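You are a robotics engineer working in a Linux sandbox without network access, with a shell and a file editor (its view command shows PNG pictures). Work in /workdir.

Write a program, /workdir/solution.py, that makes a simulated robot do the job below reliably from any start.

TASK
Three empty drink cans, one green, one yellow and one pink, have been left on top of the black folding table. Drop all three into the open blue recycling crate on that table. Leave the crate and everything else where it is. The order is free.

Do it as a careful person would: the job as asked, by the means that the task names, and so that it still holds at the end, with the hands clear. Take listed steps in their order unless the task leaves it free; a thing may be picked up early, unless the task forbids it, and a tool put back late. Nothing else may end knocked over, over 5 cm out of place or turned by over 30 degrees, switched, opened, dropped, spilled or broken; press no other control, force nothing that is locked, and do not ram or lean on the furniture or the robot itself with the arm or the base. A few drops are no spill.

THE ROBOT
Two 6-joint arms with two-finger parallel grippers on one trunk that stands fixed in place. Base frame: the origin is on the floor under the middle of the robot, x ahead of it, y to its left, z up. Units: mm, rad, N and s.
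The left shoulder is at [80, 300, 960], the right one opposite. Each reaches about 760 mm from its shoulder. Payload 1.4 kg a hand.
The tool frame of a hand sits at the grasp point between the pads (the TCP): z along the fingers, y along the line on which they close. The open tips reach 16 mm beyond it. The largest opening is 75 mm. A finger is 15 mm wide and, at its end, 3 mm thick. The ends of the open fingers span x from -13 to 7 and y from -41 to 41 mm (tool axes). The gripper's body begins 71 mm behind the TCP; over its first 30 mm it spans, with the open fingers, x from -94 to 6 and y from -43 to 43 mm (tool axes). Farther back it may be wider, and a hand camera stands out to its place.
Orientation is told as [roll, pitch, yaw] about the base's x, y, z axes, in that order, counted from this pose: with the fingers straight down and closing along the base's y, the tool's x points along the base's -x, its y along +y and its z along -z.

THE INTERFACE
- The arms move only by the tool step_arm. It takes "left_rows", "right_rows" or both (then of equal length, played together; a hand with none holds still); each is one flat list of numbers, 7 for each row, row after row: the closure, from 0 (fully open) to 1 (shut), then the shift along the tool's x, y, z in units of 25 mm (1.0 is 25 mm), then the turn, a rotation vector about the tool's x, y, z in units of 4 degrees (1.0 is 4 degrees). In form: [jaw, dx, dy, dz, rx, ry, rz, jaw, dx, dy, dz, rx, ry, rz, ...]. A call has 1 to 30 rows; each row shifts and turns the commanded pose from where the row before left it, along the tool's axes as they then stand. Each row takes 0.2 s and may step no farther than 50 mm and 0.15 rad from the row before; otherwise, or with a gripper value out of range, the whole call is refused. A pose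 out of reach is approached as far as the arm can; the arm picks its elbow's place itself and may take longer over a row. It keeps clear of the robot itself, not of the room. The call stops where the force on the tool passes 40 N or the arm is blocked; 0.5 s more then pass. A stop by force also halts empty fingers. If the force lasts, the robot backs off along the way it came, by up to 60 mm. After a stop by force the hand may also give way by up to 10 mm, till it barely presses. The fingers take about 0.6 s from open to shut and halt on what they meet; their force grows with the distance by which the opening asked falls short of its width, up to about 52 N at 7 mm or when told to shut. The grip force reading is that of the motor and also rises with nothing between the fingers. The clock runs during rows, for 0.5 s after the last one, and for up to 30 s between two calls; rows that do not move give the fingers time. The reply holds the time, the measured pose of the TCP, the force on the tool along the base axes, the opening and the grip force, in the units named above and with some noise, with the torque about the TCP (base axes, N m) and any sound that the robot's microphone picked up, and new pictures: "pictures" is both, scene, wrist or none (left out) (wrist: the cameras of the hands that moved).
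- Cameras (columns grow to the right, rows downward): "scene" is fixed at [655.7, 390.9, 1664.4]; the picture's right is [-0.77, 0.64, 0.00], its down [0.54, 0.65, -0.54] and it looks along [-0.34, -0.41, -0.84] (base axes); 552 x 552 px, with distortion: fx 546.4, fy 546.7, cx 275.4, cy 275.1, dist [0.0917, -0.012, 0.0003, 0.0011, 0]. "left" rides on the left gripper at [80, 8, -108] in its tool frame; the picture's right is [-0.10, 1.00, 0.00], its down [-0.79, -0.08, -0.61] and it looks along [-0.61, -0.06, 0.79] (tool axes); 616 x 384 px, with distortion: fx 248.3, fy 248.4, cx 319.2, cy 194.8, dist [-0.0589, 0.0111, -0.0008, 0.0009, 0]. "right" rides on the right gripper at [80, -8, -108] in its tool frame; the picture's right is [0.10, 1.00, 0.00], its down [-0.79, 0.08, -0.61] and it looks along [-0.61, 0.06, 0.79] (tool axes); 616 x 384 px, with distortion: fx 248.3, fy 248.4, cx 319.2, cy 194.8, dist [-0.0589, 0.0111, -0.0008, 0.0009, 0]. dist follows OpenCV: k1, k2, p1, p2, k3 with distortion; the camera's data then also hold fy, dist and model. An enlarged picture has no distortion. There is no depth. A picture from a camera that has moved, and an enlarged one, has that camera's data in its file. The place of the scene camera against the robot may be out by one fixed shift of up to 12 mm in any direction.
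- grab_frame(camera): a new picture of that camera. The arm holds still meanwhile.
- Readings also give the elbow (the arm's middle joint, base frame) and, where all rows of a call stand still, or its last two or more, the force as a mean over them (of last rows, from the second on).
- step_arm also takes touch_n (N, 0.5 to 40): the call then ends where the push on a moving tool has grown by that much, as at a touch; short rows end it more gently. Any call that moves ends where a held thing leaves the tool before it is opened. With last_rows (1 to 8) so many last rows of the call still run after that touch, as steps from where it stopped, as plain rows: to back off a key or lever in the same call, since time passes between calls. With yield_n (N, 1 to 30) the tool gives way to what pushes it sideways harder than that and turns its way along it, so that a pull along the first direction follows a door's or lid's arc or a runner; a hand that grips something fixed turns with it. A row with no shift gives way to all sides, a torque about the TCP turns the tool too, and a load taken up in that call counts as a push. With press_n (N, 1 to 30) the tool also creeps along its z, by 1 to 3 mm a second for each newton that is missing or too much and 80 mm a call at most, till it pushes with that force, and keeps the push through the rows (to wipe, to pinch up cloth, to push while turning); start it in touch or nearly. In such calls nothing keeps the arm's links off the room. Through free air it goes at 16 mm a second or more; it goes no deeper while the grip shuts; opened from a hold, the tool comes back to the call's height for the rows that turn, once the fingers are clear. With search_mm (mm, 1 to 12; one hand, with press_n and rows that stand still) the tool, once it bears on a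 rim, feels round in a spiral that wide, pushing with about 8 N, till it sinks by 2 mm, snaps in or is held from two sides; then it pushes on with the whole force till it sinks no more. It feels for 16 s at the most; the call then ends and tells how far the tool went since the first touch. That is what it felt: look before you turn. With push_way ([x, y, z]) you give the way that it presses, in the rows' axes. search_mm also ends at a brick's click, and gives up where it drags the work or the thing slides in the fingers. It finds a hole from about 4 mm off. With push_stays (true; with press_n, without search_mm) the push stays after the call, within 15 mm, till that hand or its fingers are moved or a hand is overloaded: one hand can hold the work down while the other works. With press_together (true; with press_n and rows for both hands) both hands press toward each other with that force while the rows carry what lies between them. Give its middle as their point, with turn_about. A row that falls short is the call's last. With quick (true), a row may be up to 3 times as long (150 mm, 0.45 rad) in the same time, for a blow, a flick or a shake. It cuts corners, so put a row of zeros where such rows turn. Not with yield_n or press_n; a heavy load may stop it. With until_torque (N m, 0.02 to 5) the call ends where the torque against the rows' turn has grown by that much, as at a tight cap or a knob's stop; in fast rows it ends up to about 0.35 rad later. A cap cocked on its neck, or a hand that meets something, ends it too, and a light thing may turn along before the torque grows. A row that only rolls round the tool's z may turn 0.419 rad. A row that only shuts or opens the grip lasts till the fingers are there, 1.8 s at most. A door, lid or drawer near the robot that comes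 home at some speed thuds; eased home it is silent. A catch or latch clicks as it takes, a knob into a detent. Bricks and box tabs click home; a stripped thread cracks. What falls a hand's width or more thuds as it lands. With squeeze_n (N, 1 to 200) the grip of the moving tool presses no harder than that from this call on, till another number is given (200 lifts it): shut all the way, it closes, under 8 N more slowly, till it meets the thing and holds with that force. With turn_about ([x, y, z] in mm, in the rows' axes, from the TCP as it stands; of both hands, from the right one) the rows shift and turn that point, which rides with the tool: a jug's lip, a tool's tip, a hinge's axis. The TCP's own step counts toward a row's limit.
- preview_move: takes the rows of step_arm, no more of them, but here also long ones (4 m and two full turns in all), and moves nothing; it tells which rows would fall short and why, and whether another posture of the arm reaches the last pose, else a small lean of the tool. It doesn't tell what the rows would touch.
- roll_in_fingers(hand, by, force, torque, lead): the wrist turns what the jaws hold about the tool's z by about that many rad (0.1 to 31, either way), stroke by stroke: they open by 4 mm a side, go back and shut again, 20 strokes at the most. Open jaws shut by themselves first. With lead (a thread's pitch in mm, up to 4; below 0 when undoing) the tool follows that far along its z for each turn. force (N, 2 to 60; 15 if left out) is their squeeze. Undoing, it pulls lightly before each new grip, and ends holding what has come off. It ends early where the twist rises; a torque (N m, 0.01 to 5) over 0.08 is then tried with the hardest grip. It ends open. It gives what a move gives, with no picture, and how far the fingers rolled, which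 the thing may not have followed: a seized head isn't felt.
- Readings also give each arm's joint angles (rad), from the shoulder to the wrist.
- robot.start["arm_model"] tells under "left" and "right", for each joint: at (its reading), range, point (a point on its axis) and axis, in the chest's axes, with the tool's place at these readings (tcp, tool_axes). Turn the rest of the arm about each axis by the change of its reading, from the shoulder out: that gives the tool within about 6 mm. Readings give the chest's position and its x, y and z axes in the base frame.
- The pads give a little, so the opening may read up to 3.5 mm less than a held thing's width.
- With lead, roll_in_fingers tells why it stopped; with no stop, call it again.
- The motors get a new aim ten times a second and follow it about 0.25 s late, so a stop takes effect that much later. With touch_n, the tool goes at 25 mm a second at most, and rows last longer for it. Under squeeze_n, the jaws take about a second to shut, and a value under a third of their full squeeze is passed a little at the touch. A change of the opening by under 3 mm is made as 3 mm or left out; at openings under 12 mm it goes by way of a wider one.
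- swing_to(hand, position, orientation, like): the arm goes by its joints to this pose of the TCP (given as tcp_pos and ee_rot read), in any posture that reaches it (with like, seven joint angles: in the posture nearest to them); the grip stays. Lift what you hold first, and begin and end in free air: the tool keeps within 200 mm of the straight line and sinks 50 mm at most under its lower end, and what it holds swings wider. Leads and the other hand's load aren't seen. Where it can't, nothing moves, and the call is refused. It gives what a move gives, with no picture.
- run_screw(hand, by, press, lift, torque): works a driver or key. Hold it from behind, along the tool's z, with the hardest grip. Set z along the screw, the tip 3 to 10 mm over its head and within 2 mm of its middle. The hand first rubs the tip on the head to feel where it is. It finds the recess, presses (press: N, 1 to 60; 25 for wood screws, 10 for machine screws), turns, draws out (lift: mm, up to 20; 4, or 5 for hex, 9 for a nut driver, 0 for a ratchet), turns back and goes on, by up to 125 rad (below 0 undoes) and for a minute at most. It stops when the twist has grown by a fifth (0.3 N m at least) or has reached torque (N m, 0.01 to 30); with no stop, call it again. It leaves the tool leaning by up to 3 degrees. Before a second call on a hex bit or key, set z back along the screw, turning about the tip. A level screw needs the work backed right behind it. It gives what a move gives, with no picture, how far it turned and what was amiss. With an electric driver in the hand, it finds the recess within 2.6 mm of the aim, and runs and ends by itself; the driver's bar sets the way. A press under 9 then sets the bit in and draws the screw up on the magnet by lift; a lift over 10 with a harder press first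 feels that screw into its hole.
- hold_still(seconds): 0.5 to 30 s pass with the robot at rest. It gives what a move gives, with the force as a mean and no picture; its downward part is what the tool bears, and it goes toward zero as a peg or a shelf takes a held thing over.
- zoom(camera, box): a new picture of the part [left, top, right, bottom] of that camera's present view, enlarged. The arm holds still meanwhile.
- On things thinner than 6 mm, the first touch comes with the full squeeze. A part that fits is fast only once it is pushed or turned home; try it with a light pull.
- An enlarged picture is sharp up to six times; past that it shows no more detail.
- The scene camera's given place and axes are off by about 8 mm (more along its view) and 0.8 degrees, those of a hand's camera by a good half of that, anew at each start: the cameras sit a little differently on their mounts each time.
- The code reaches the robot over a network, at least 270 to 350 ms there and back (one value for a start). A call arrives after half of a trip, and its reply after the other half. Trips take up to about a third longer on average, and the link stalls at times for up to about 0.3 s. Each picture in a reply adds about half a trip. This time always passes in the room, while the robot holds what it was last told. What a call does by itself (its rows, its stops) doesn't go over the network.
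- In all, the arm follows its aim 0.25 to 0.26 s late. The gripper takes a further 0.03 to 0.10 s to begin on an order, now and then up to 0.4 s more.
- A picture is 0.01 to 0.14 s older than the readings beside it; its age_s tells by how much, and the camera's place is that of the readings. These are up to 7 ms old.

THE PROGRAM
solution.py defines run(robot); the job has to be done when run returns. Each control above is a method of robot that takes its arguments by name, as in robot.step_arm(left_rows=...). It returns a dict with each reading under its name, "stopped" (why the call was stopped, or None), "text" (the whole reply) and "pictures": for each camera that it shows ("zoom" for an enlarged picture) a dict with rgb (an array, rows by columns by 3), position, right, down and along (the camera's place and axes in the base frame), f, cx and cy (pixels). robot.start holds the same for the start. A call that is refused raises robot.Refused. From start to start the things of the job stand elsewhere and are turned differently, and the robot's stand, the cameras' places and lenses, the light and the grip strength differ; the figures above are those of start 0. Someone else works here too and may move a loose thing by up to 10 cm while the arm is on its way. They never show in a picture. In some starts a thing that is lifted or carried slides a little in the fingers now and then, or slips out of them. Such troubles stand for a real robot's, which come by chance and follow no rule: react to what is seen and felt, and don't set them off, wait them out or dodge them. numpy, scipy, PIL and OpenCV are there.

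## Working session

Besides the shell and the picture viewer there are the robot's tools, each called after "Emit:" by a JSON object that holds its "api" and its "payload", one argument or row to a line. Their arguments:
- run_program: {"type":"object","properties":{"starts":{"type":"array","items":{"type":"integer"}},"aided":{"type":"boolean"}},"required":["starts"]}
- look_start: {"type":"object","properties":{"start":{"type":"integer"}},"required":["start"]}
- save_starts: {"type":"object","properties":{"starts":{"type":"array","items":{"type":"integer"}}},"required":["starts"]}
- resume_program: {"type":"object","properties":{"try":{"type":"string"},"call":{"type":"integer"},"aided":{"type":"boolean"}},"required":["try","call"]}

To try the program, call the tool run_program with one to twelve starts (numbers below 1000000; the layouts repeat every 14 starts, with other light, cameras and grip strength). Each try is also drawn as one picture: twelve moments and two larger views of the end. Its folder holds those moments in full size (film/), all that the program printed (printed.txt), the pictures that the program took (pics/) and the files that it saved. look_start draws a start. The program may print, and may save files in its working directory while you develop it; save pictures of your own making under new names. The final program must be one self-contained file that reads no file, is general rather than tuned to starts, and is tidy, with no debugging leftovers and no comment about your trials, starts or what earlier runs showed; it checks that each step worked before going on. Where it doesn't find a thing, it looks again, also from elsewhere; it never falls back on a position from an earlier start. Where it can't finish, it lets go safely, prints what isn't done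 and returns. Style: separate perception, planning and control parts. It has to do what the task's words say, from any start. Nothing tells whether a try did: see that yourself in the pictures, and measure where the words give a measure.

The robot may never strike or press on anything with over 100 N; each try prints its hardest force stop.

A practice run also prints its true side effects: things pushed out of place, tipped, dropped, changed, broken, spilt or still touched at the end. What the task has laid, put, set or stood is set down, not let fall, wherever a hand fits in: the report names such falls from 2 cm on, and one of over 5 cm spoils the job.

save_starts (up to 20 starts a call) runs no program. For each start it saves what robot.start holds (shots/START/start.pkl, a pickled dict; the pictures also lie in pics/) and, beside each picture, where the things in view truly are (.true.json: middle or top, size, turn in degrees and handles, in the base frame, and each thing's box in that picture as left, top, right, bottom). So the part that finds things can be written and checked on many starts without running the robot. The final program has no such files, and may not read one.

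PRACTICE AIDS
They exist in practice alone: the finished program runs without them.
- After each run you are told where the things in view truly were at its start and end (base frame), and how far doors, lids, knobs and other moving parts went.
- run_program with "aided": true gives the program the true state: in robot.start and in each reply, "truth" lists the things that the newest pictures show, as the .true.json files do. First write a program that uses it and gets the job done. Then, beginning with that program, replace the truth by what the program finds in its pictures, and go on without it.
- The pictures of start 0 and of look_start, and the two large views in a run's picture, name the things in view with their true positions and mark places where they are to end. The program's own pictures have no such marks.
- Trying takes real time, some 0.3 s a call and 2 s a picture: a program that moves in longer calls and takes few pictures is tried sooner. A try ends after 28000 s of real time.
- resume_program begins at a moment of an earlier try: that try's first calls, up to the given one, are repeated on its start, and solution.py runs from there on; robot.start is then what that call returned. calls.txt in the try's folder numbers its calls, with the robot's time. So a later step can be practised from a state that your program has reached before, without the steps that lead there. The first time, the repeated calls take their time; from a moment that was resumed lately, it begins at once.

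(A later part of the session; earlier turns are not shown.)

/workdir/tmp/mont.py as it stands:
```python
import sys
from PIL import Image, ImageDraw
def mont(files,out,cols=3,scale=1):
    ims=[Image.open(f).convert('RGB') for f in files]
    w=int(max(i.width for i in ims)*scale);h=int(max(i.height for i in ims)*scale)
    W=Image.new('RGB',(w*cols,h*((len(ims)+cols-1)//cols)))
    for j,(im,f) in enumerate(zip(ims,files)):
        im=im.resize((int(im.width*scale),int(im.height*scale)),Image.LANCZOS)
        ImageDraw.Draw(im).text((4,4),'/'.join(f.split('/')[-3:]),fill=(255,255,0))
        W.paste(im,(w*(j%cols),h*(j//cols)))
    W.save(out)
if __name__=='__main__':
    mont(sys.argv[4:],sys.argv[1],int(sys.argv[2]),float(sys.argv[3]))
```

View /workdir/tmp/a.png

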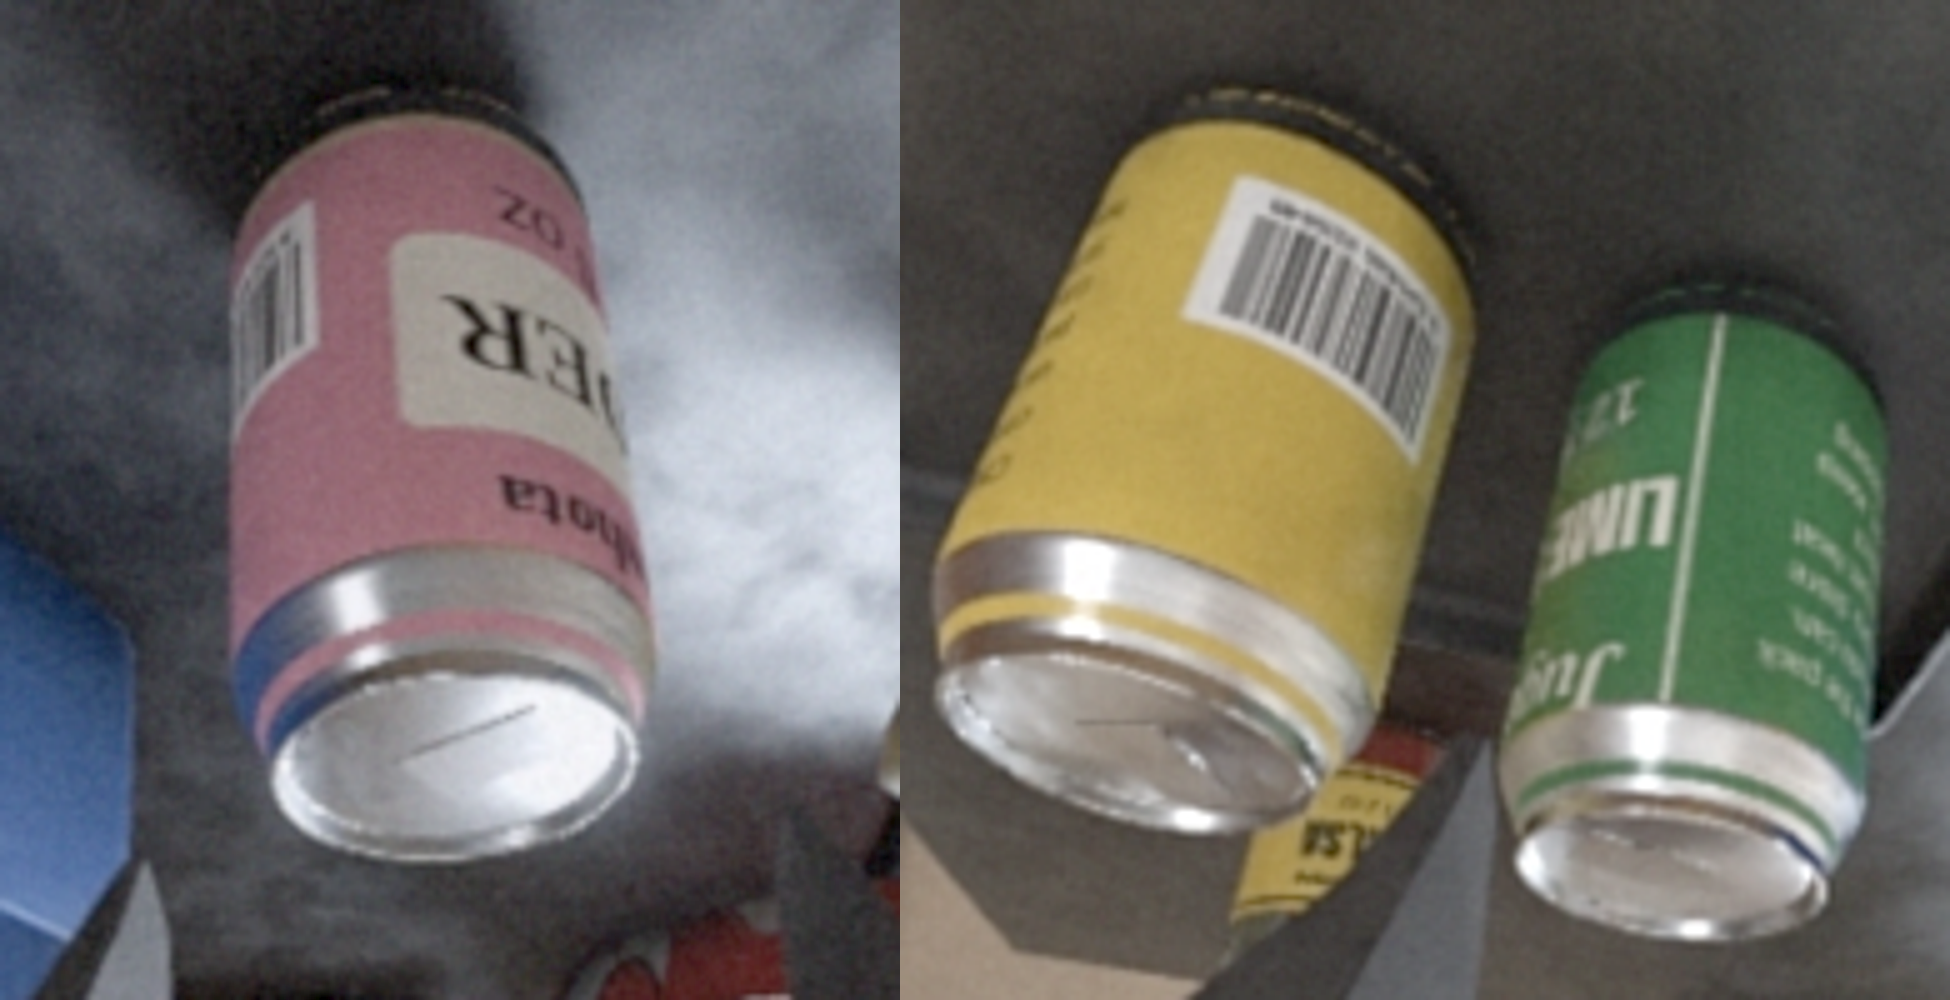

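View /workdir/tmp/b.png

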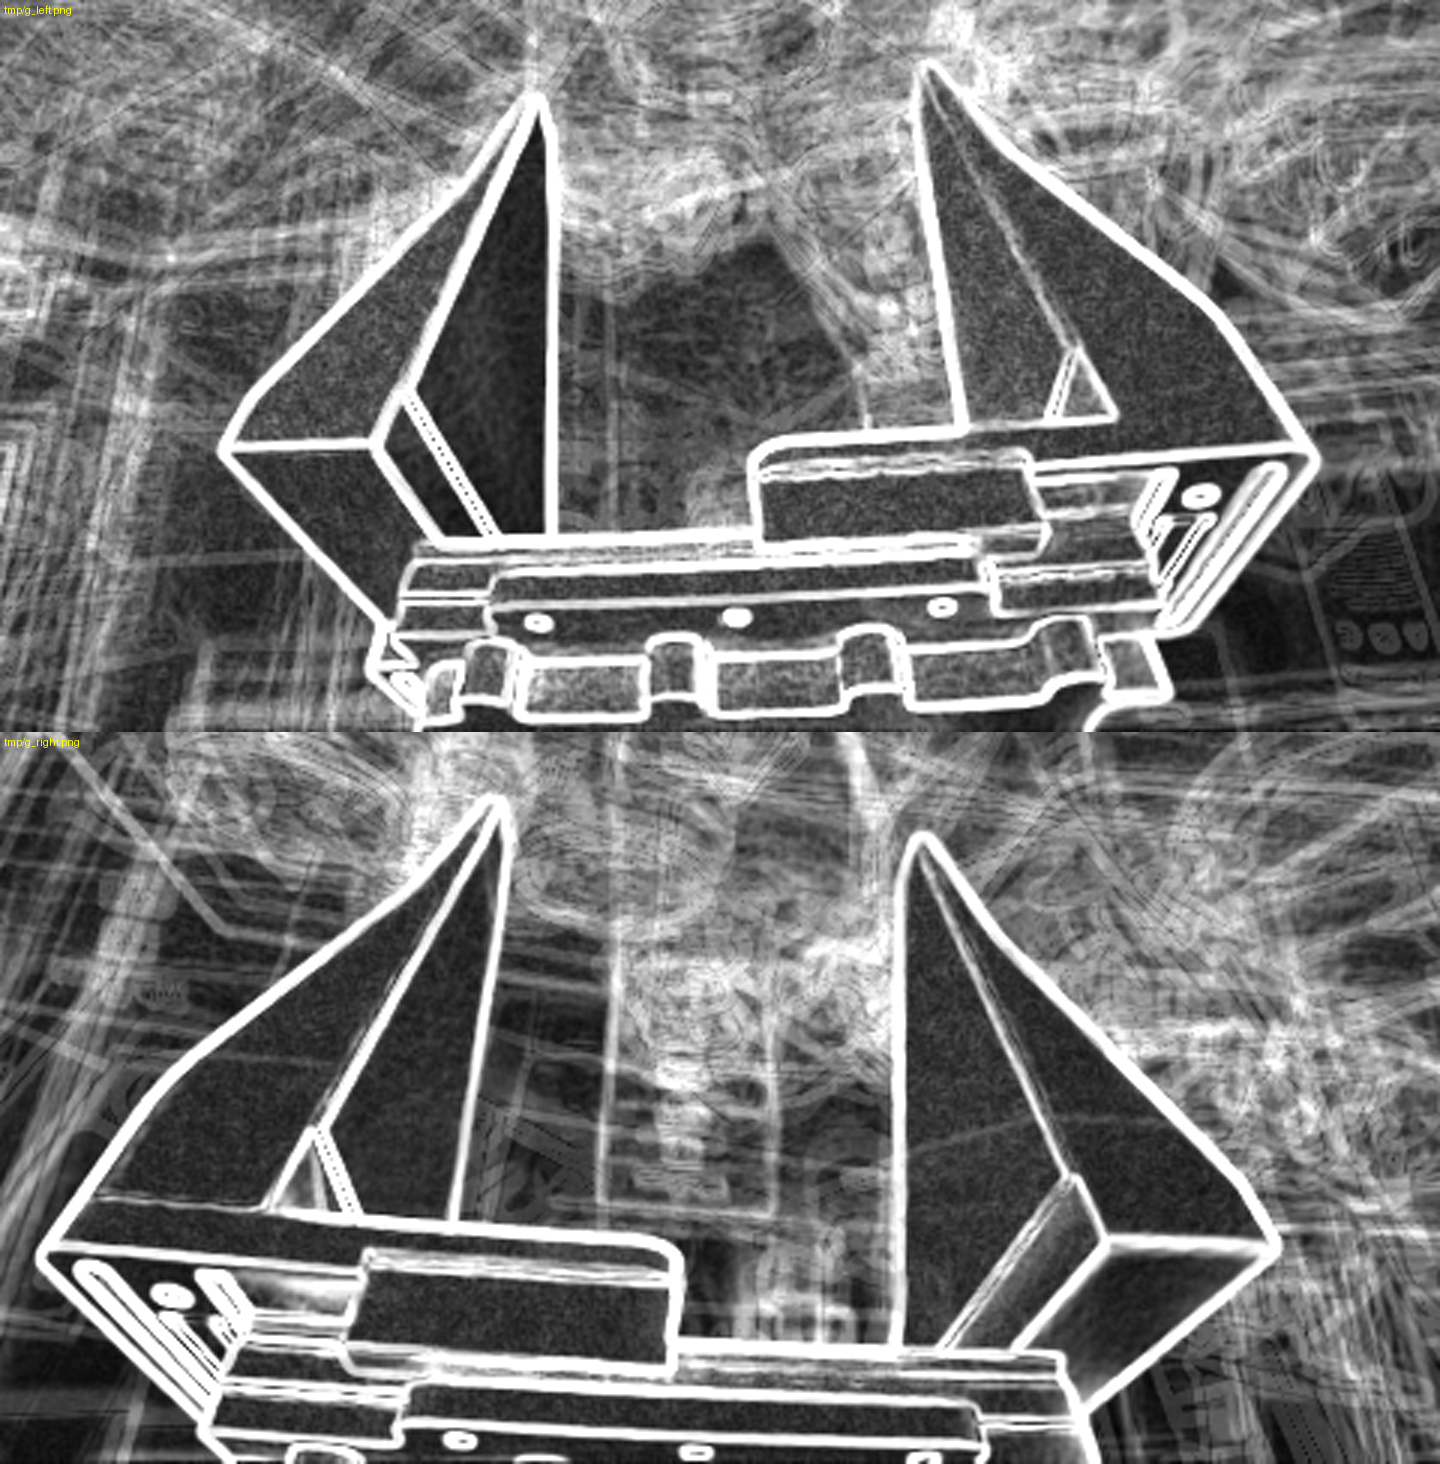

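Emit:
{"api": "save_starts", "payload": {
  "starts": [20,21,22,23,24,25,26,27,28,29,30,31,32,33,34,35,36,37,38,39]
}}

```text
shots/20: start.pkl, pics/000_scene.true.json, pics/000_right.true.json, pics/000_left.true.json
shots/21: start.pkl, pics/000_scene.true.json, pics/000_right.true.json, pics/000_left.true.json
shots/22: start.pkl, pics/000_scene.true.json, pics/000_right.true.json, pics/000_left.true.json
shots/23: start.pkl, pics/000_scene.true.json, pics/000_right.true.json, pics/000_left.true.json
shots/24: start.pkl, pics/000_scene.true.json, pics/000_right.true.json, pics/000_left.true.json
shots/25: start.pkl, pics/000_scene.true.json, pics/000_right.true.json, pics/000_left.true.json
shots/26: start.pkl, pics/000_scene.true.json, pics/000_right.true.json, pics/000_left.true.json
shots/27: start.pkl, pics/000_scene.true.json, pics/000_right.true.json, pics/000_left.true.json
shots/28: start.pkl, pics/000_scene.true.json, pics/000_right.true.json, pics/000_left.true.json
shots/29: start.pkl, pics/000_scene.true.json, pics/000_right.true.json, pics/000_left.true.json
shots/30: start.pkl, pics/000_scene.true.json, pics/000_right.true.json, pics/000_left.true.json
shots/31: start.pkl, pics/000_scene.true.json, pics/000_right.true.json, pics/000_left.true.json
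shots/32: start.pkl, pics/000_scene.true.json, pics/000_right.true.json, pics/000_left.true.json
shots/33: start.pkl, pics/000_scene.true.json, pics/000_right.true.json, pics/000_left.true.json
shots/34: start.pkl, pics/000_scene.true.json, pics/000_right.true.json, pics/000_left.true.json
shots/35: start.pkl, pics/000_scene.true.json, pics/000_right.true.json, pics/000_left.true.json
shots/36: start.pkl, pics/000_scene.true.json, pics/000_right.true.json, pics/000_left.true.json
shots/37: start.pkl, pics/000_scene.true.json, pics/000_right.true.json, pics/000_left.true.json
shots/38: start.pkl, pics/000_scene.true.json, pics/000_right.true.json, pics/000_left.true.json
shots/39: start.pkl, pics/000_scene.true.json, pics/000_right.true.json, pics/000_left.true.json
```

Emit:
{"api": "save_starts", "payload": {
  "starts": [40,41,42,43,44,45,46,47,48,49,50,51,52,53,54,55,56,57,58,59]
}}

```text
shots/40: start.pkl, pics/000_scene.true.json, pics/000_right.true.json, pics/000_left.true.json
shots/41: start.pkl, pics/000_scene.true.json, pics/000_right.true.json, pics/000_left.true.json
shots/42: start.pkl, pics/000_scene.true.json, pics/000_right.true.json, pics/000_left.true.json
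shots/43: start.pkl, pics/000_scene.true.json, pics/000_right.true.json, pics/000_left.true.json
shots/44: start.pkl, pics/000_scene.true.json, pics/000_right.true.json, pics/000_left.true.json
shots/45: start.pkl, pics/000_scene.true.json, pics/000_right.true.json, pics/000_left.true.json
shots/46: start.pkl, pics/000_scene.true.json, pics/000_right.true.json, pics/000_left.true.json
shots/47: start.pkl, pics/000_scene.true.json, pics/000_right.true.json, pics/000_left.true.json
shots/48: start.pkl, pics/000_scene.true.json, pics/000_right.true.json, pics/000_left.true.json
shots/49: start.pkl, pics/000_scene.true.json, pics/000_right.true.json, pics/000_left.true.json
shots/50: start.pkl, pics/000_scene.true.json, pics/000_right.true.json, pics/000_left.true.json
shots/51: start.pkl, pics/000_scene.true.json, pics/000_right.true.json, pics/000_left.true.json
shots/52: start.pkl, pics/000_scene.true.json, pics/000_right.true.json, pics/000_left.true.json
shots/53: start.pkl, pics/000_scene.true.json, pics/000_right.true.json, pics/000_left.true.json
shots/54: start.pkl, pics/000_scene.true.json, pics/000_right.true.json, pics/000_left.true.json
shots/55: start.pkl, pics/000_scene.true.json, pics/000_right.true.json, pics/000_left.true.json
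shots/56: start.pkl, pics/000_scene.true.json, pics/000_right.true.json, pics/000_left.true.json
shots/57: start.pkl, pics/000_scene.true.json, pics/000_right.true.json, pics/000_left.true.json
shots/58: start.pkl, pics/000_scene.true.json, pics/000_right.true.json, pics/000_left.true.json
shots/59: start.pkl, pics/000_scene.true.json, pics/000_right.true.json, pics/000_left.true.json
```

Emit:
{"api": "save_starts", "payload": {
  "starts": [60,61,62,63,64,65,66,67,68,69,70,71,72,73,74,75,76,77,78,79]
}}

```text
shots/60: start.pkl, pics/000_scene.true.json, pics/000_right.true.json, pics/000_left.true.json
shots/61: start.pkl, pics/000_scene.true.json, pics/000_right.true.json, pics/000_left.true.json
shots/62: start.pkl, pics/000_scene.true.json, pics/000_right.true.json, pics/000_left.true.json
shots/63: start.pkl, pics/000_scene.true.json, pics/000_right.true.json, pics/000_left.true.json
shots/64: start.pkl, pics/000_scene.true.json, pics/000_right.true.json, pics/000_left.true.json
shots/65: start.pkl, pics/000_scene.true.json, pics/000_right.true.json, pics/000_left.true.json
shots/66: start.pkl, pics/000_scene.true.json, pics/000_right.true.json, pics/000_left.true.json
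shots/67: start.pkl, pics/000_scene.true.json, pics/000_right.true.json, pics/000_left.true.json
shots/68: start.pkl, pics/000_scene.true.json, pics/000_right.true.json, pics/000_left.true.json
shots/69: start.pkl, pics/000_scene.true.json, pics/000_right.true.json, pics/000_left.true.json
shots/70: start.pkl, pics/000_scene.true.json, pics/000_right.true.json, pics/000_left.true.json
shots/71: start.pkl, pics/000_scene.true.json, pics/000_right.true.json, pics/000_left.true.json
shots/72: start.pkl, pics/000_scene.true.json, pics/000_right.true.json, pics/000_left.true.json
shots/73: start.pkl, pics/000_scene.true.json, pics/000_right.true.json, pics/000_left.true.json
shots/74: start.pkl, pics/000_scene.true.json, pics/000_right.true.json, pics/000_left.true.json
shots/75: start.pkl, pics/000_scene.true.json, pics/000_right.true.json, pics/000_left.true.json
shots/76: start.pkl, pics/000_scene.true.json, pics/000_right.true.json, pics/000_left.true.json
shots/77: start.pkl, pics/000_scene.true.json, pics/000_right.true.json, pics/000_left.true.json
shots/78: start.pkl, pics/000_scene.true.json, pics/000_right.true.json, pics/000_left.true.json
shots/79: start.pkl, pics/000_scene.true.json, pics/000_right.true.json, pics/000_left.true.json
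```

```bash
cd /workdir; cat > tmp/data.py <<'EOF'
import pickle,json,numpy as np
def start(i): return pickle.load(open(f'/workdir/shots/{i}/start.pkl','rb'))
def things(i,c='scene'): return json.load(open(f'/workdir/shots/{i}/pics/000_{c}.true.json'))['things']
def truth(i):
    """layout truth merged over the starts that share it"""
    out={}
    for j in range(i%14,80,14):
        T=things(j)
        cans=[t for t in T if t['name']=='empty can']
        if len(cans)==3:
            for k,t in zip(('green','yellow','pink'),cans): out[k]=np.array(t['centre'])
        for t in T:
            if t['name']=='recycling crate' and 'centre' in t: out['crate']=np.array(t['centre'][:2]+[np.radians(t['yaw'])])
            elif t['name']=='recycling crate': out['crate']=np.array(t['top'][:2]+[np.radians(t['yaw'])])
            elif t['name'] not in('empty can',): out[t['name']]=np.array(t['centre'])
    return out
EOF
cd tmp; python3 -c "
from data import *
from PIL import Image,ImageDraw
for i in range(14): print(i,{k:v.round(2).tolist() for k,v in truth(i).items()})
W=Image.new('RGB',(190*10,190*6))
for j,i in enumerate(range(20,80)):
    s=start(i)
    im=Image.fromarray(s['pictures']['scene']['rgb']).resize((190,190),Image.LANCZOS)
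    ImageDraw.Draw(im).text((3,3),str(i),fill=(255,255,0))
    W.paste(im,(190*(j%10),190*(j//10)))
W.save('a.png')
print(set((start(i)['pictures']['left']['f'],start(i)['pictures']['left']['rgb'].shape,start(i)['pictures']['scene']['rgb'].shape) for i in range(80)))
"
```

```text
0 {'green': [454.0, -212.0, 805.0], 'yellow': [500.0, -311.0, 805.0], 'pink': [472.0, 281.0, 801.0], 'crate': [511.0, 35.0, -1.24], 'tray': [499.0, -320.0, 750.0], 'bunch of bananas': [570.0, 480.0, 773.0]}
1 {'green': [382.0, -311.0, 805.0], 'yellow': [409.0, -199.0, 805.0], 'pink': [362.0, 249.0, 801.0], 'crate': [483.0, 44.0, 2.95], 'tray': [385.0, -320.0, 750.0], 'jar': [625.0, -300.0, 800.0], 'bunch of bananas': [470.0, 480.0, 773.0]}
2 {'green': [359.0, -332.0, 805.0], 'yellow': [527.0, -255.0, 805.0], 'pink': [377.0, 206.0, 801.0], 'crate': [510.0, 6.0, 3.04], 'tray': [441.0, -370.0, 750.0], 'bunch of bananas': [520.0, 430.0, 773.0], 'jar': [681.0, -350.0, 800.0]}
3 {'green': [399.0, -209.0, 805.0], 'yellow': [564.0, -190.0, 805.0], 'pink': [460.0, 281.0, 801.0], 'crate': [480.0, 71.0, 1.47], 'tray': [480.0, -270.0, 750.0], 'bunch of bananas': [520.0, 480.0, 773.0]}
4 {'green': [413.0, -225.0, 805.0], 'yellow': [481.0, -332.0, 805.0], 'pink': [337.0, 209.0, 801.0], 'crate': [523.0, 77.0, -3.11], 'tray': [481.0, -320.0, 750.0], 'bunch of bananas': [470.0, 480.0, 773.0]}
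5 {'green': [490.0, -320.0, 805.0], 'yellow': [631.0, -293.0, 805.0], 'pink': [437.0, 156.0, 801.0], 'crate': [571.0, -41.0, -1.43], 'bunch of bananas': [520.0, 430.0, 773.0]}
6 {'green': [501.0, -269.0, 805.0], 'yellow': [609.0, -247.0, 805.0], 'pink': [449.0, 262.0, 801.0], 'crate': [478.0, 21.0, 2.93], 'tray': [523.0, -320.0, 750.0], 'bunch of bananas': [470.0, 480.0, 773.0]}
7 {'green': [428.0, -271.0, 805.0], 'yellow': [573.0, -187.0, 805.0], 'pink': [315.0, 235.0, 801.0], 'crate': [507.0, 64.0, -0.03], 'bunch of bananas': [470.0, 480.0, 773.0], 'tray': [512.0, -320.0, 750.0]}
8 {'green': [462.0, -371.0, 805.0], 'yellow': [558.0, -276.0, 805.0], 'pink': [367.0, 107.0, 801.0], 'crate': [571.0, -26.0, 1.75], 'bunch of bananas': [470.0, 430.0, 773.0], 'tray': [473.0, -370.0, 750.0]}
9 {'green': [392.0, -226.0, 805.0], 'yellow': [515.0, -267.0, 805.0], 'pink': [413.0, 266.0, 801.0], 'crate': [444.0, 22.0, 2.74], 'bunch of bananas': [470.0, 480.0, 773.0], 'tray': [430.0, -357.0, 750.0], 'jar': [670.0, -337.0, 800.0]}
10 {'green': [458.0, -229.0, 805.0], 'yellow': [586.0, -226.0, 805.0], 'pink': [520.0, 224.0, 801.0], 'crate': [560.0, 27.0, -3.09], 'bunch of bananas': [570.0, 430.0, 773.0], 'tray': [530.0, -335.0, 750.0]}
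11 {'green': [435.0, -291.0, 805.0], 'yellow': [547.0, -303.0, 805.0], 'pink': [523.0, 197.0, 801.0], 'crate': [509.0, -51.0, 1.54], 'bunch of bananas': [520.0, 430.0, 773.0], 'tray': [480.0, -421.0, 750.0]}
12 {'green': [439.0, -383.0, 805.0], 'yellow': [473.0, -260.0, 805.0], 'pink': [448.0, 185.0, 801.0], 'crate': [416.0, -6.0, 3.02], 'tray': [430.0, -367.0, 750.0], 'bunch of bananas': [470.0, 480.0, 773.0], 'jar': [670.0, -347.0, 800.0]}
13 {'green': [452.0, -275.0, 805.0], 'yellow': [558.0, -273.0, 805.0], 'pink': [535.0, 252.0, 801.0], 'crate': [533.0, 19.0, -2.86], 'bunch of bananas': [570.0, 430.0, 773.0], 'tray': [530.0, -331.0, 750.0]}
{(248.3, (384, 616, 3), (552, 552, 3))}
```

View /workdir/tmp/a.png

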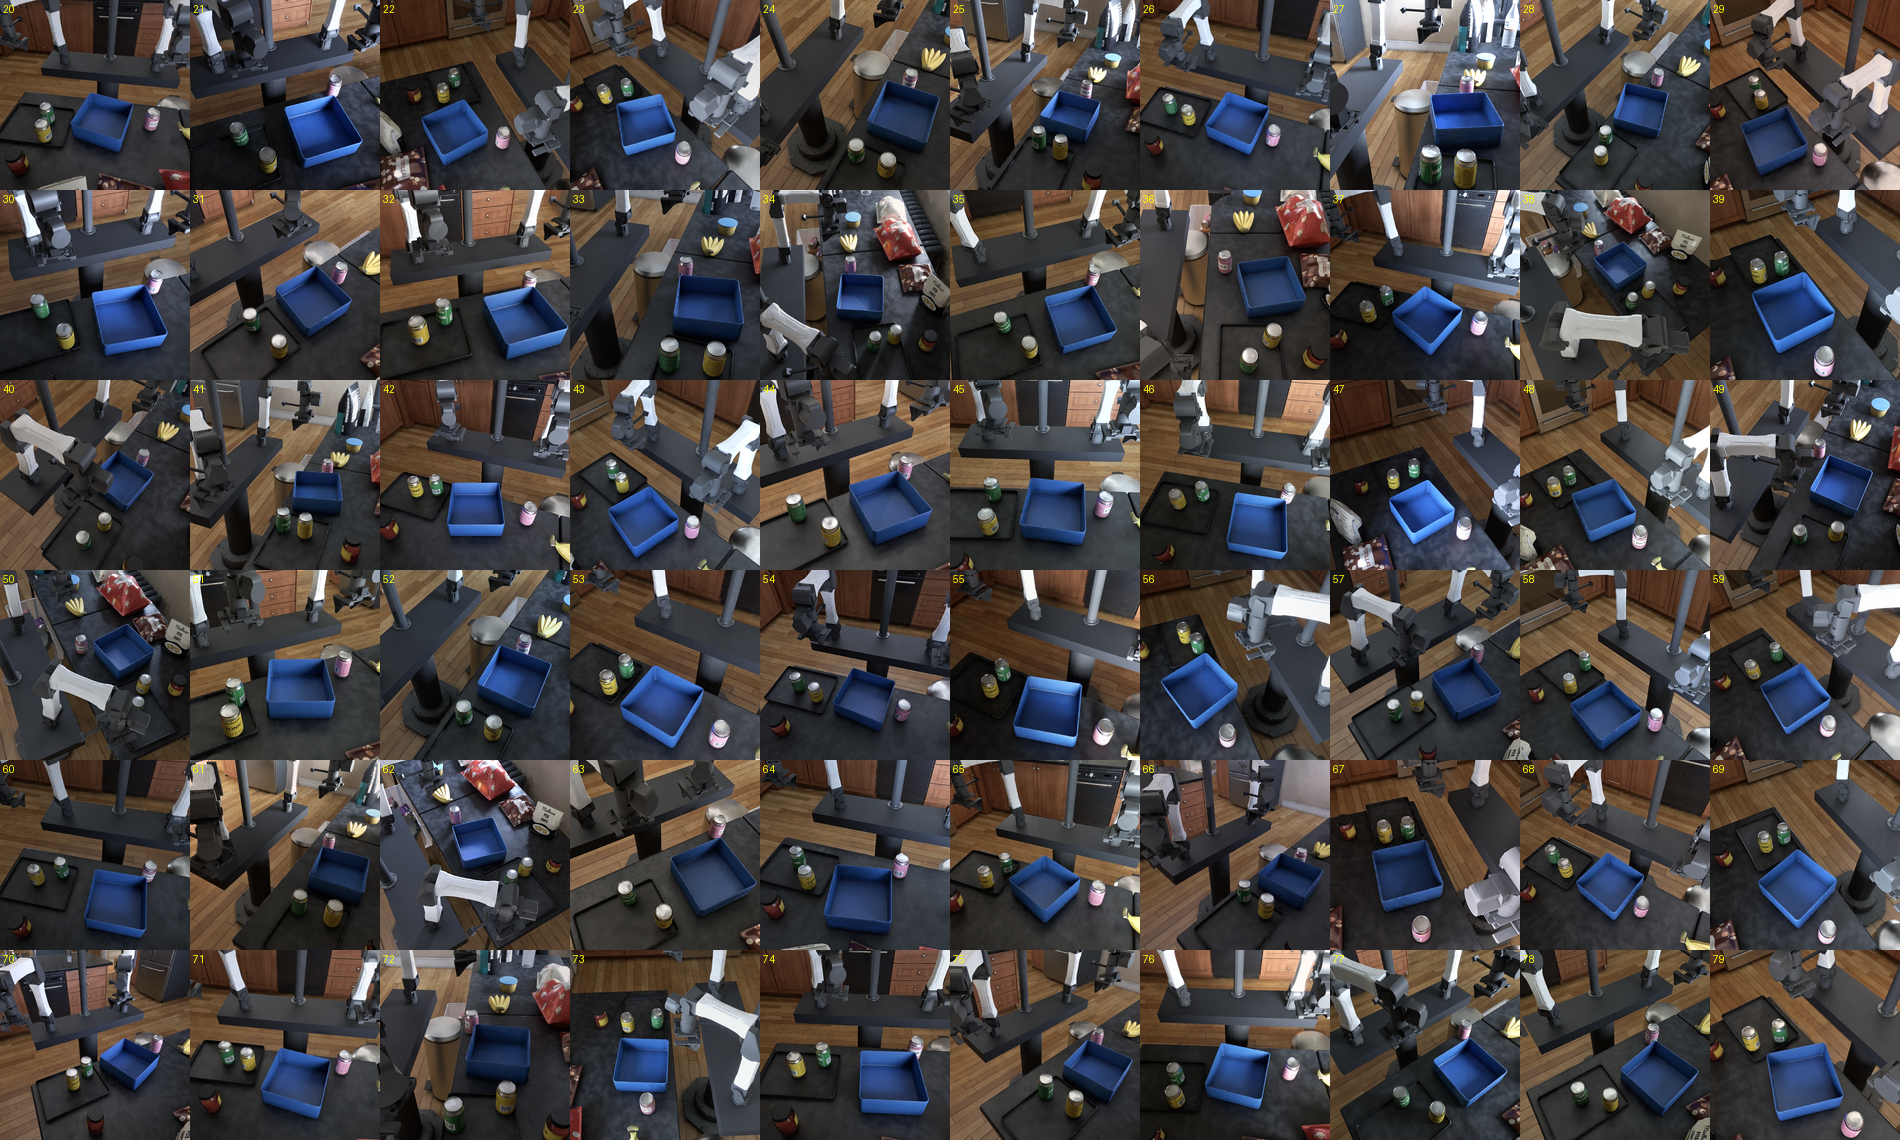

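```bash
cd /workdir/tmp; cat > stats.py <<'EOF'
from data import *
import cv2
from PIL import Image
rng={'green':(70,190),'yellow':(25,80),'pink':(270,375)}
for cam in ('scene','left','right'):
  for k in ('green','yellow','pink','crate'):
    S=[];crops=[]
    for i in range(80):
        T=truth(i);s=start(i);rgb=s['pictures'][cam]['rgb']
        hsv=cv2.cvtColor(cv2.GaussianBlur(rgb.astype(np.float32)/255,(0,0),0.8),cv2.COLOR_RGB2HSV)
        for t in things(i,cam):
            if 'box' in t and np.allclose(t.get('centre',[0,0])[:2],T[k][:2]):
                l,u,r,b=[max(0,v) for v in t['box']]
                p=hsv[u:b,l:r].reshape(-1,3).copy()
                if k=='pink': p[p[:,0]<20,0]+=360
                lo,hi=rng.get(k,(195,250))
                m=(p[:,0]>lo)&(p[:,0]<hi)&(p[:,1]>(0.15 if k=='pink' else 0.35))&(p[:,2]>0.08)
                if m.sum()>30:
                    S.append([*np.median(p[m],0),*np.percentile(p[m,0],[10,90]),m.mean()])
                if k=='pink' and r-l>4 and b-u>4: crops.append(Image.fromarray(rgb[max(0,u-8):b+8,max(0,l-8):r+8]).resize((95,110)))
    if S:
        S=np.array(S);print(cam,k,len(S))
        for n,c in zip(['h','s','v','h10','h90','frac'],S.T): print('    ',n,np.percentile(c,[0,5,50,95,100]).round(2))
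    if crops and cam!='right':
        W=Image.new('RGB',(95*20,110*4))
        for j,c in enumerate(crops): W.paste(c,(95*(j%20),110*(j//20)))
        W.save(f'pink_{cam}.png')
EOF
python3 stats.py; python3 mont.py a.png 1 1 pink_scene.png pink_left.png
```

```text
scene green 80
     h [107.14 114.   133.88 146.77 150.34]
     s [0.38 0.42 0.49 0.55 0.56]
     v [0.11 0.12 0.24 0.47 0.57]
     h10 [ 89.63  97.26 122.43 142.25 147.56]
     h90 [114.14 119.98 139.59 153.42 158.42]
     frac [0.02 0.15 0.25 0.35 0.41]
scene yellow 80
     h [38.25 40.5  47.03 53.37 55.51]
     s [0.53 0.56 0.63 0.74 0.77]
     v [0.21 0.23 0.34 0.66 0.77]
     h10 [34.85 35.31 41.22 50.3  53.73]
     h90 [41.12 42.56 49.6  54.48 57.43]
     frac [0.28 0.33 0.41 0.51 0.56]
scene pink 80
     h [285.71 297.86 321.06 341.93 352.73]
     s [0.16 0.17 0.26 0.33 0.34]
     v [0.28 0.32 0.47 0.84 0.9 ]
     h10 [272.62 274.93 299.37 329.93 336.54]
     h90 [302.88 308.5  337.25 363.72 368.91]
     frac [0.03 0.09 0.31 0.47 0.54]
scene crate 62
     h [217.83 218.26 220.1  221.89 222.06]
     s [0.52 0.6  0.68 0.73 0.77]
     v [0.24 0.26 0.43 0.54 0.63]
     h10 [212.55 214.25 216.85 219.28 219.5 ]
     h90 [219.38 220.03 222.22 224.58 226.66]
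     frac [0.53 0.59 0.69 0.89 0.94]
left green 71
     h [111.45 117.09 134.8  144.24 151.32]
     s [0.41 0.43 0.48 0.55 0.61]
     v [0.12 0.18 0.27 0.38 0.45]
     h10 [ 88.03  96.85 121.19 138.2  140.66]
     h90 [117.32 127.99 143.75 158.26 172.07]
     frac [0.14 0.2  0.28 0.39 0.43]
left yellow 79
     h [39.05 42.07 47.37 52.66 58.18]
     s [0.44 0.49 0.61 0.67 0.68]
     v [0.2  0.25 0.43 0.55 0.74]
     h10 [31.92 36.34 44.61 49.03 53.86]
     h90 [40.01 43.68 49.46 56.14 60.53]
     frac [0.16 0.23 0.35 0.57 0.62]
left pink 80
     h [305.46 325.33 344.25 356.98 359.36]
     s [0.24 0.25 0.29 0.36 0.4 ]
     v [0.29 0.33 0.42 0.57 0.64]
     h10 [278.28 283.28 324.18 345.08 350.91]
     h90 [321.69 338.39 355.8  370.01 371.37]
     frac [0.18 0.21 0.31 0.52 0.57]
left crate 62
     h [216.36 217.41 219.38 220.33 220.58]
     s [0.6  0.63 0.69 0.73 0.74]
     v [0.29 0.29 0.4  0.56 0.67]
     h10 [212.23 215.13 217.24 218.83 219.58]
     h90 [217.34 218.55 220.83 222.54 222.73]
     frac [0.45 0.48 0.69 0.8  0.83]
right green 75
     h [ 95.23 108.43 126.2  136.3  147.54]
     s [0.39 0.4  0.44 0.5  0.52]
     v [0.12 0.17 0.23 0.3  0.33]
     h10 [ 81.16  93.92 118.43 132.43 143.12]
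     h90 [107.29 122.4  132.42 143.72 155.54]
     frac [0.1  0.11 0.18 0.36 0.39]
right yellow 48
     h [32.89 38.76 44.79 50.82 53.73]
     s [0.47 0.55 0.64 0.71 0.71]
     v [0.21 0.23 0.37 0.48 0.48]
     h10 [28.59 33.4  42.32 47.94 50.  ]
     h90 [36.06 41.36 46.09 52.83 58.27]
     frac [0.25 0.26 0.42 0.62 0.65]
right pink 46
     h [288.19 292.77 340.76 353.95 362.37]
     s [0.18 0.22 0.33 0.4  0.42]
     v [0.19 0.22 0.33 0.44 0.53]
     h10 [272.54 273.92 305.85 341.37 358.35]
     h90 [314.2  320.32 352.07 365.61 366.49]
     frac [0.1  0.14 0.29 0.47 0.56]
right crate 62
     h [216.63 217.   219.37 221.45 224.27]
     s [0.55 0.62 0.7  0.75 0.76]
     v [0.22 0.23 0.29 0.37 0.38]
     h10 [211.44 213.76 216.58 218.47 219.12]
     h90 [218.35 219.1  221.98 225.16 227.12]
     frac [0.41 0.45 0.66 0.79 0.86]
```

View /workdir/tmp/a.png

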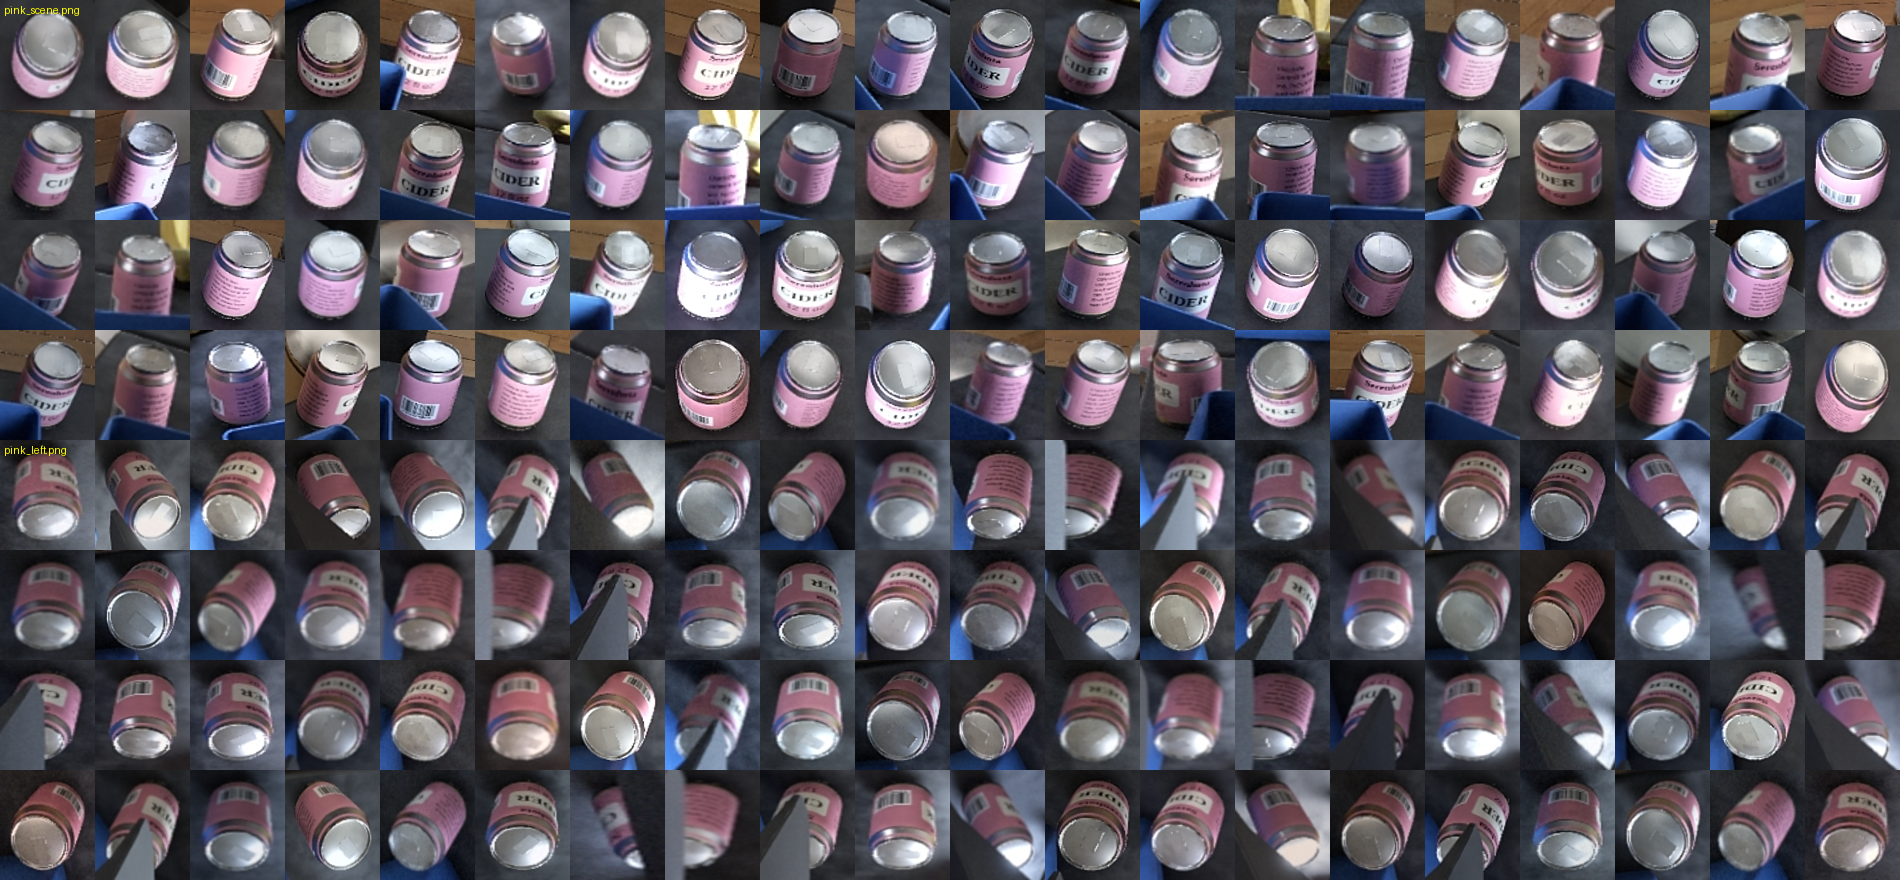

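```bash
cd /workdir/tmp; cat > kin.py <<'EOF'
import numpy as np
from scipy.spatial.transform import Rotation as Rot
R0=np.diag([-1.,1,-1])
def orient(yaw,tilt):
    return Rot.from_euler('xyz',[0,-tilt,yaw]).as_matrix()@R0
def fk(m,q):
    R=np.eye(3);p=np.zeros(3);pts=[]
    for i in range(7):
        a=np.array(m['axis'][i]);c=np.array(m['point'][i])
        pts.append(R@c+p)
        Ri=Rot.from_rotvec(a*(q[i]-m['at'][i])).as_matrix()
        p=p+R@(c-Ri@c);R=R@Ri
    return R@np.array(m['tcp'])+p+[0,0,960],R@np.array(m['tool_axes']).T,np.array(pts)+[0,0,960]
if __name__=='__main__':
    from data import *
    for i in (0,1,5):
      for h in ('left','right'):
        m=start(i)['arm_model'][h]
        p,R,pts=fk(m,[0,0,0,np.pi/2,np.pi/2,np.pi/2,0])
        print(i,h,p.round(1),R.round(3).tolist(),pts.round(1).tolist())
EOF
python3 kin.py
```

```text
0 left [ 281.   299.9 1043.7] [[-1.0, 0.0, -0.0], [0.0, 1.0, -0.0], [0.0, -0.0, -1.0]] [[60.0, 300.0, 919.1], [80.0, 300.0, 960.0], [80.0, 300.0, 960.0], [80.0, 300.0, 1224.0], [325.0, 299.9, 1284.0], [364.5, 300.0, 1209.9], [325.0, 300.0, 1174.7]]
0 right [ 281.  -299.9 1043.7] [[-1.0, -0.0, 0.0], [-0.0, 1.0, 0.0], [-0.0, 0.0, -1.0]] [[60.0, -300.0, 919.1], [80.1, -300.0, 960.0], [80.1, -300.0, 960.0], [80.0, -300.0, 1224.0], [325.0, -300.0, 1284.0], [364.5, -300.0, 1210.0], [325.1, -300.0, 1174.7]]
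1 left [ 281.   299.9 1043.7] [[-1.0, 0.0, 0.0], [0.0, 1.0, -0.0], [-0.0, 0.0, -1.0]] [[60.0, 300.0, 919.1], [80.0, 299.9, 960.0], [80.0, 299.9, 960.0], [80.0, 300.0, 1224.0], [325.1, 299.9, 1284.0], [364.5, 300.0, 1209.9], [325.0, 300.0, 1174.7]]
1 right [ 281.  -300.  1043.7] [[-1.0, 0.0, 0.0], [0.0, 1.0, 0.0], [-0.0, 0.0, -1.0]] [[60.0, -300.0, 919.1], [80.0, -300.0, 960.0], [80.0, -300.0, 960.0], [80.0, -300.0, 1224.0], [325.0, -300.0, 1284.1], [364.5, -300.0, 1210.0], [325.0, -300.1, 1174.8]]
5 left [ 281.   300.  1043.7] [[-1.0, 0.0, 0.0], [0.0, 1.0, -0.0], [-0.0, 0.0, -1.0]] [[60.0, 300.0, 919.1], [80.0, 300.0, 960.0], [80.0, 300.0, 960.0], [80.0, 300.0, 1224.0], [325.0, 300.0, 1284.0], [364.5, 300.0, 1210.0], [325.0, 300.0, 1174.7]]
5 right [ 281.  -300.  1043.6] [[-1.0, 0.0, -0.0], [0.0, 1.0, -0.0], [0.0, 0.0, -1.0]] [[60.0, -300.0, 919.1], [80.0, -300.0, 960.0], [80.0, -300.0, 960.0], [80.0, -300.0, 1223.9], [325.0, -300.0, 1283.9], [364.5, -300.1, 1209.9], [325.0, -300.0, 1174.6]]
```

```bash
cd /workdir; cat > solution.py <<'EOF'
import pickle
import numpy as np
from scipy.spatial.transform import Rotation as Rot
R0=np.diag([-1.,1,-1])
def pose(r,h):
    return np.array(r[h+'_tcp_pos']), Rot.from_euler('xyz',r[h+'_ee_rot']).as_matrix()@R0
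def orient(yaw,tilt):
    return Rot.from_euler('xyz',[0,-tilt,yaw]).as_matrix()@R0
def ik(p,R,sy):
    W=p-166.3*R[:,2]-44*R[:,0]-[60,sy,960]
    u=np.array([W[0],W[1],0]);u/=np.linalg.norm(u);n=np.array([-u[1],u[0],0])
    f=np.cross(R[:,2],n);f/=np.linalg.norm(f);d=np.cross(n,f)
    J=W-74*d;r=np.array([J@u-20,J[2]]);D=np.linalg.norm(r)
    if D>505: return None
    g=np.arccos((D*D-264**2-252.2**2)/(2*264*252.2))
    q2=np.arctan2(*r)-np.arctan2(252.2*np.sin(g),264+252.2*np.cos(g))
    q4=np.pi-np.arctan2(d@u,-d[2])-q2-g-.24
    if abs(q4)>1.5: return None
    return q2,g+.24,q4
LOG=[]
class Arm:
    def __init__(s,robot,h):
        s.robot=robot;s.h=h;s.p,s.R=pose(robot.start,h);s.jaw=0
    def go(s,p,R=None,step=40,pics=None,hold=1,tag='',**kw):
        R=s.R if R is None else R
        p=np.array(p,float)
        rv=Rot.from_matrix(s.R.T@R).as_rotvec()
        n=int(max(1,np.ceil(np.linalg.norm(p-s.p)/step),np.ceil(np.linalg.norm(rv)/0.12)))
        rows=[];Rc=s.R
        for i in range(n):
            rows+=[s.jaw,*(Rc.T@(p-s.p)/n/25),*(rv/n/np.radians(4))]
            Rc=Rc@Rot.from_rotvec(rv/n).as_matrix()
        rows+=[s.jaw,0,0,0,0,0,0]*hold
        if pics: kw['pictures']=pics
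        r=s.robot.step_arm(**{s.h+'_rows':[float(v) for v in rows]},**kw)
        s.p,s.R=p,R
        pm,Rm=pose(r,s.h)
        bad=[l for l in r['text'].split('\n') if 'reach' in l or 'itself' in l]
        if bad or r['stopped'] or np.linalg.norm(pm-p)>8:
            print(tag,s.h,'t',r['t'],'cmd',p.round(1),'err',(pm-p).round(1),r['stopped'],bad)
        if bad or r['stopped']: s.p,s.R=pm,Rm
        if pics: LOG.append((tag,s.h,p,R,dict(r)))
        return r
def upd(S,r):
    for t in r.get('truth') or []:
        if t['name']=='empty can':
            c=np.array(t['centre']);k=min(('green','yellow','pink'),key=lambda k:(abs((S['yaw'][k]-t['yaw']+180)%360-180)))
            if np.linalg.norm(S[k]-c)>3: print('moved',k,S[k],c,'t',r['t'],r['left_tcp_pos'],r['right_tcp_pos'])
            S[k]=c
        if t['name']=='recycling crate':
            c=np.array(t.get('centre',t.get('top')))
            if 'crate' in S and np.linalg.norm((S['crate']-c)[:2])>3: print('moved crate',S['crate'],c,r['t'])
            S['crate']=c
def run(robot):
    T=robot.start['truth']
    cans=[t for t in T if t['name']=='empty can']
    S={k:np.array(t['centre']) for k,t in zip(('green','yellow','pink'),cans)}
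    S['yaw']={k:t['yaw'] for k,t in zip(('green','yellow','pink'),cans)}
    upd(S,robot.start)
    LOG.append(('start','left',None,None,dict(robot.start)))
    A={h:Arm(robot,h) for h in ('left','right')}
    def survey(h,pics):
        sg=1 if h=='left' else -1
        upd(S,A[h].go([310,sg*270,1100],orient(-sg*0.2,np.radians(20)),pics=pics,tag='survey'))
    survey('left','wrist');survey('right','both')
    for h,sy,ks in (('left',300,['pink']),('right',-300,['green','yellow'])):
        a=A[h]
        for k in ks:
            for d in (170,80,55):
                c=S[k];g=c+[0,0,31]
                yaw=np.arctan2(c[1]-sy,c[0]-60)
                th=next(t for t in (25,30,35,40,45,50,55) if ik(g,orient(yaw,np.radians(t)),sy))
                R=orient(yaw,np.radians(th))
                if d==55 and th>30: continue
                upd(S,a.go(g-(d+(8 if d==55 else 0))*R[:,2],R,pics='wrist',tag=f'{k} {d}'))
            a.go(a.p+[0,0,70])
        c=S['crate'];yaw=np.arctan2(c[1]-sy,c[0]-60);u=np.array([np.cos(yaw),np.sin(yaw),0])
        g=np.r_[c[:2],975]-u*60
        th=next(t for t in (25,30,35,40,45,50,55) if ik(g,orient(yaw,np.radians(t)),sy))
        upd(S,a.go(g-u*90+[0,0,30],orient(yaw,np.radians(th)),pics='wrist',tag='crate far'))
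        upd(S,a.go(g,orient(yaw,np.radians(th)),pics='both',tag='crate'))
        survey(h,None)
    pickle.dump(LOG,open('log.pkl','wb'))
EOF
```

```text
(no output)
```

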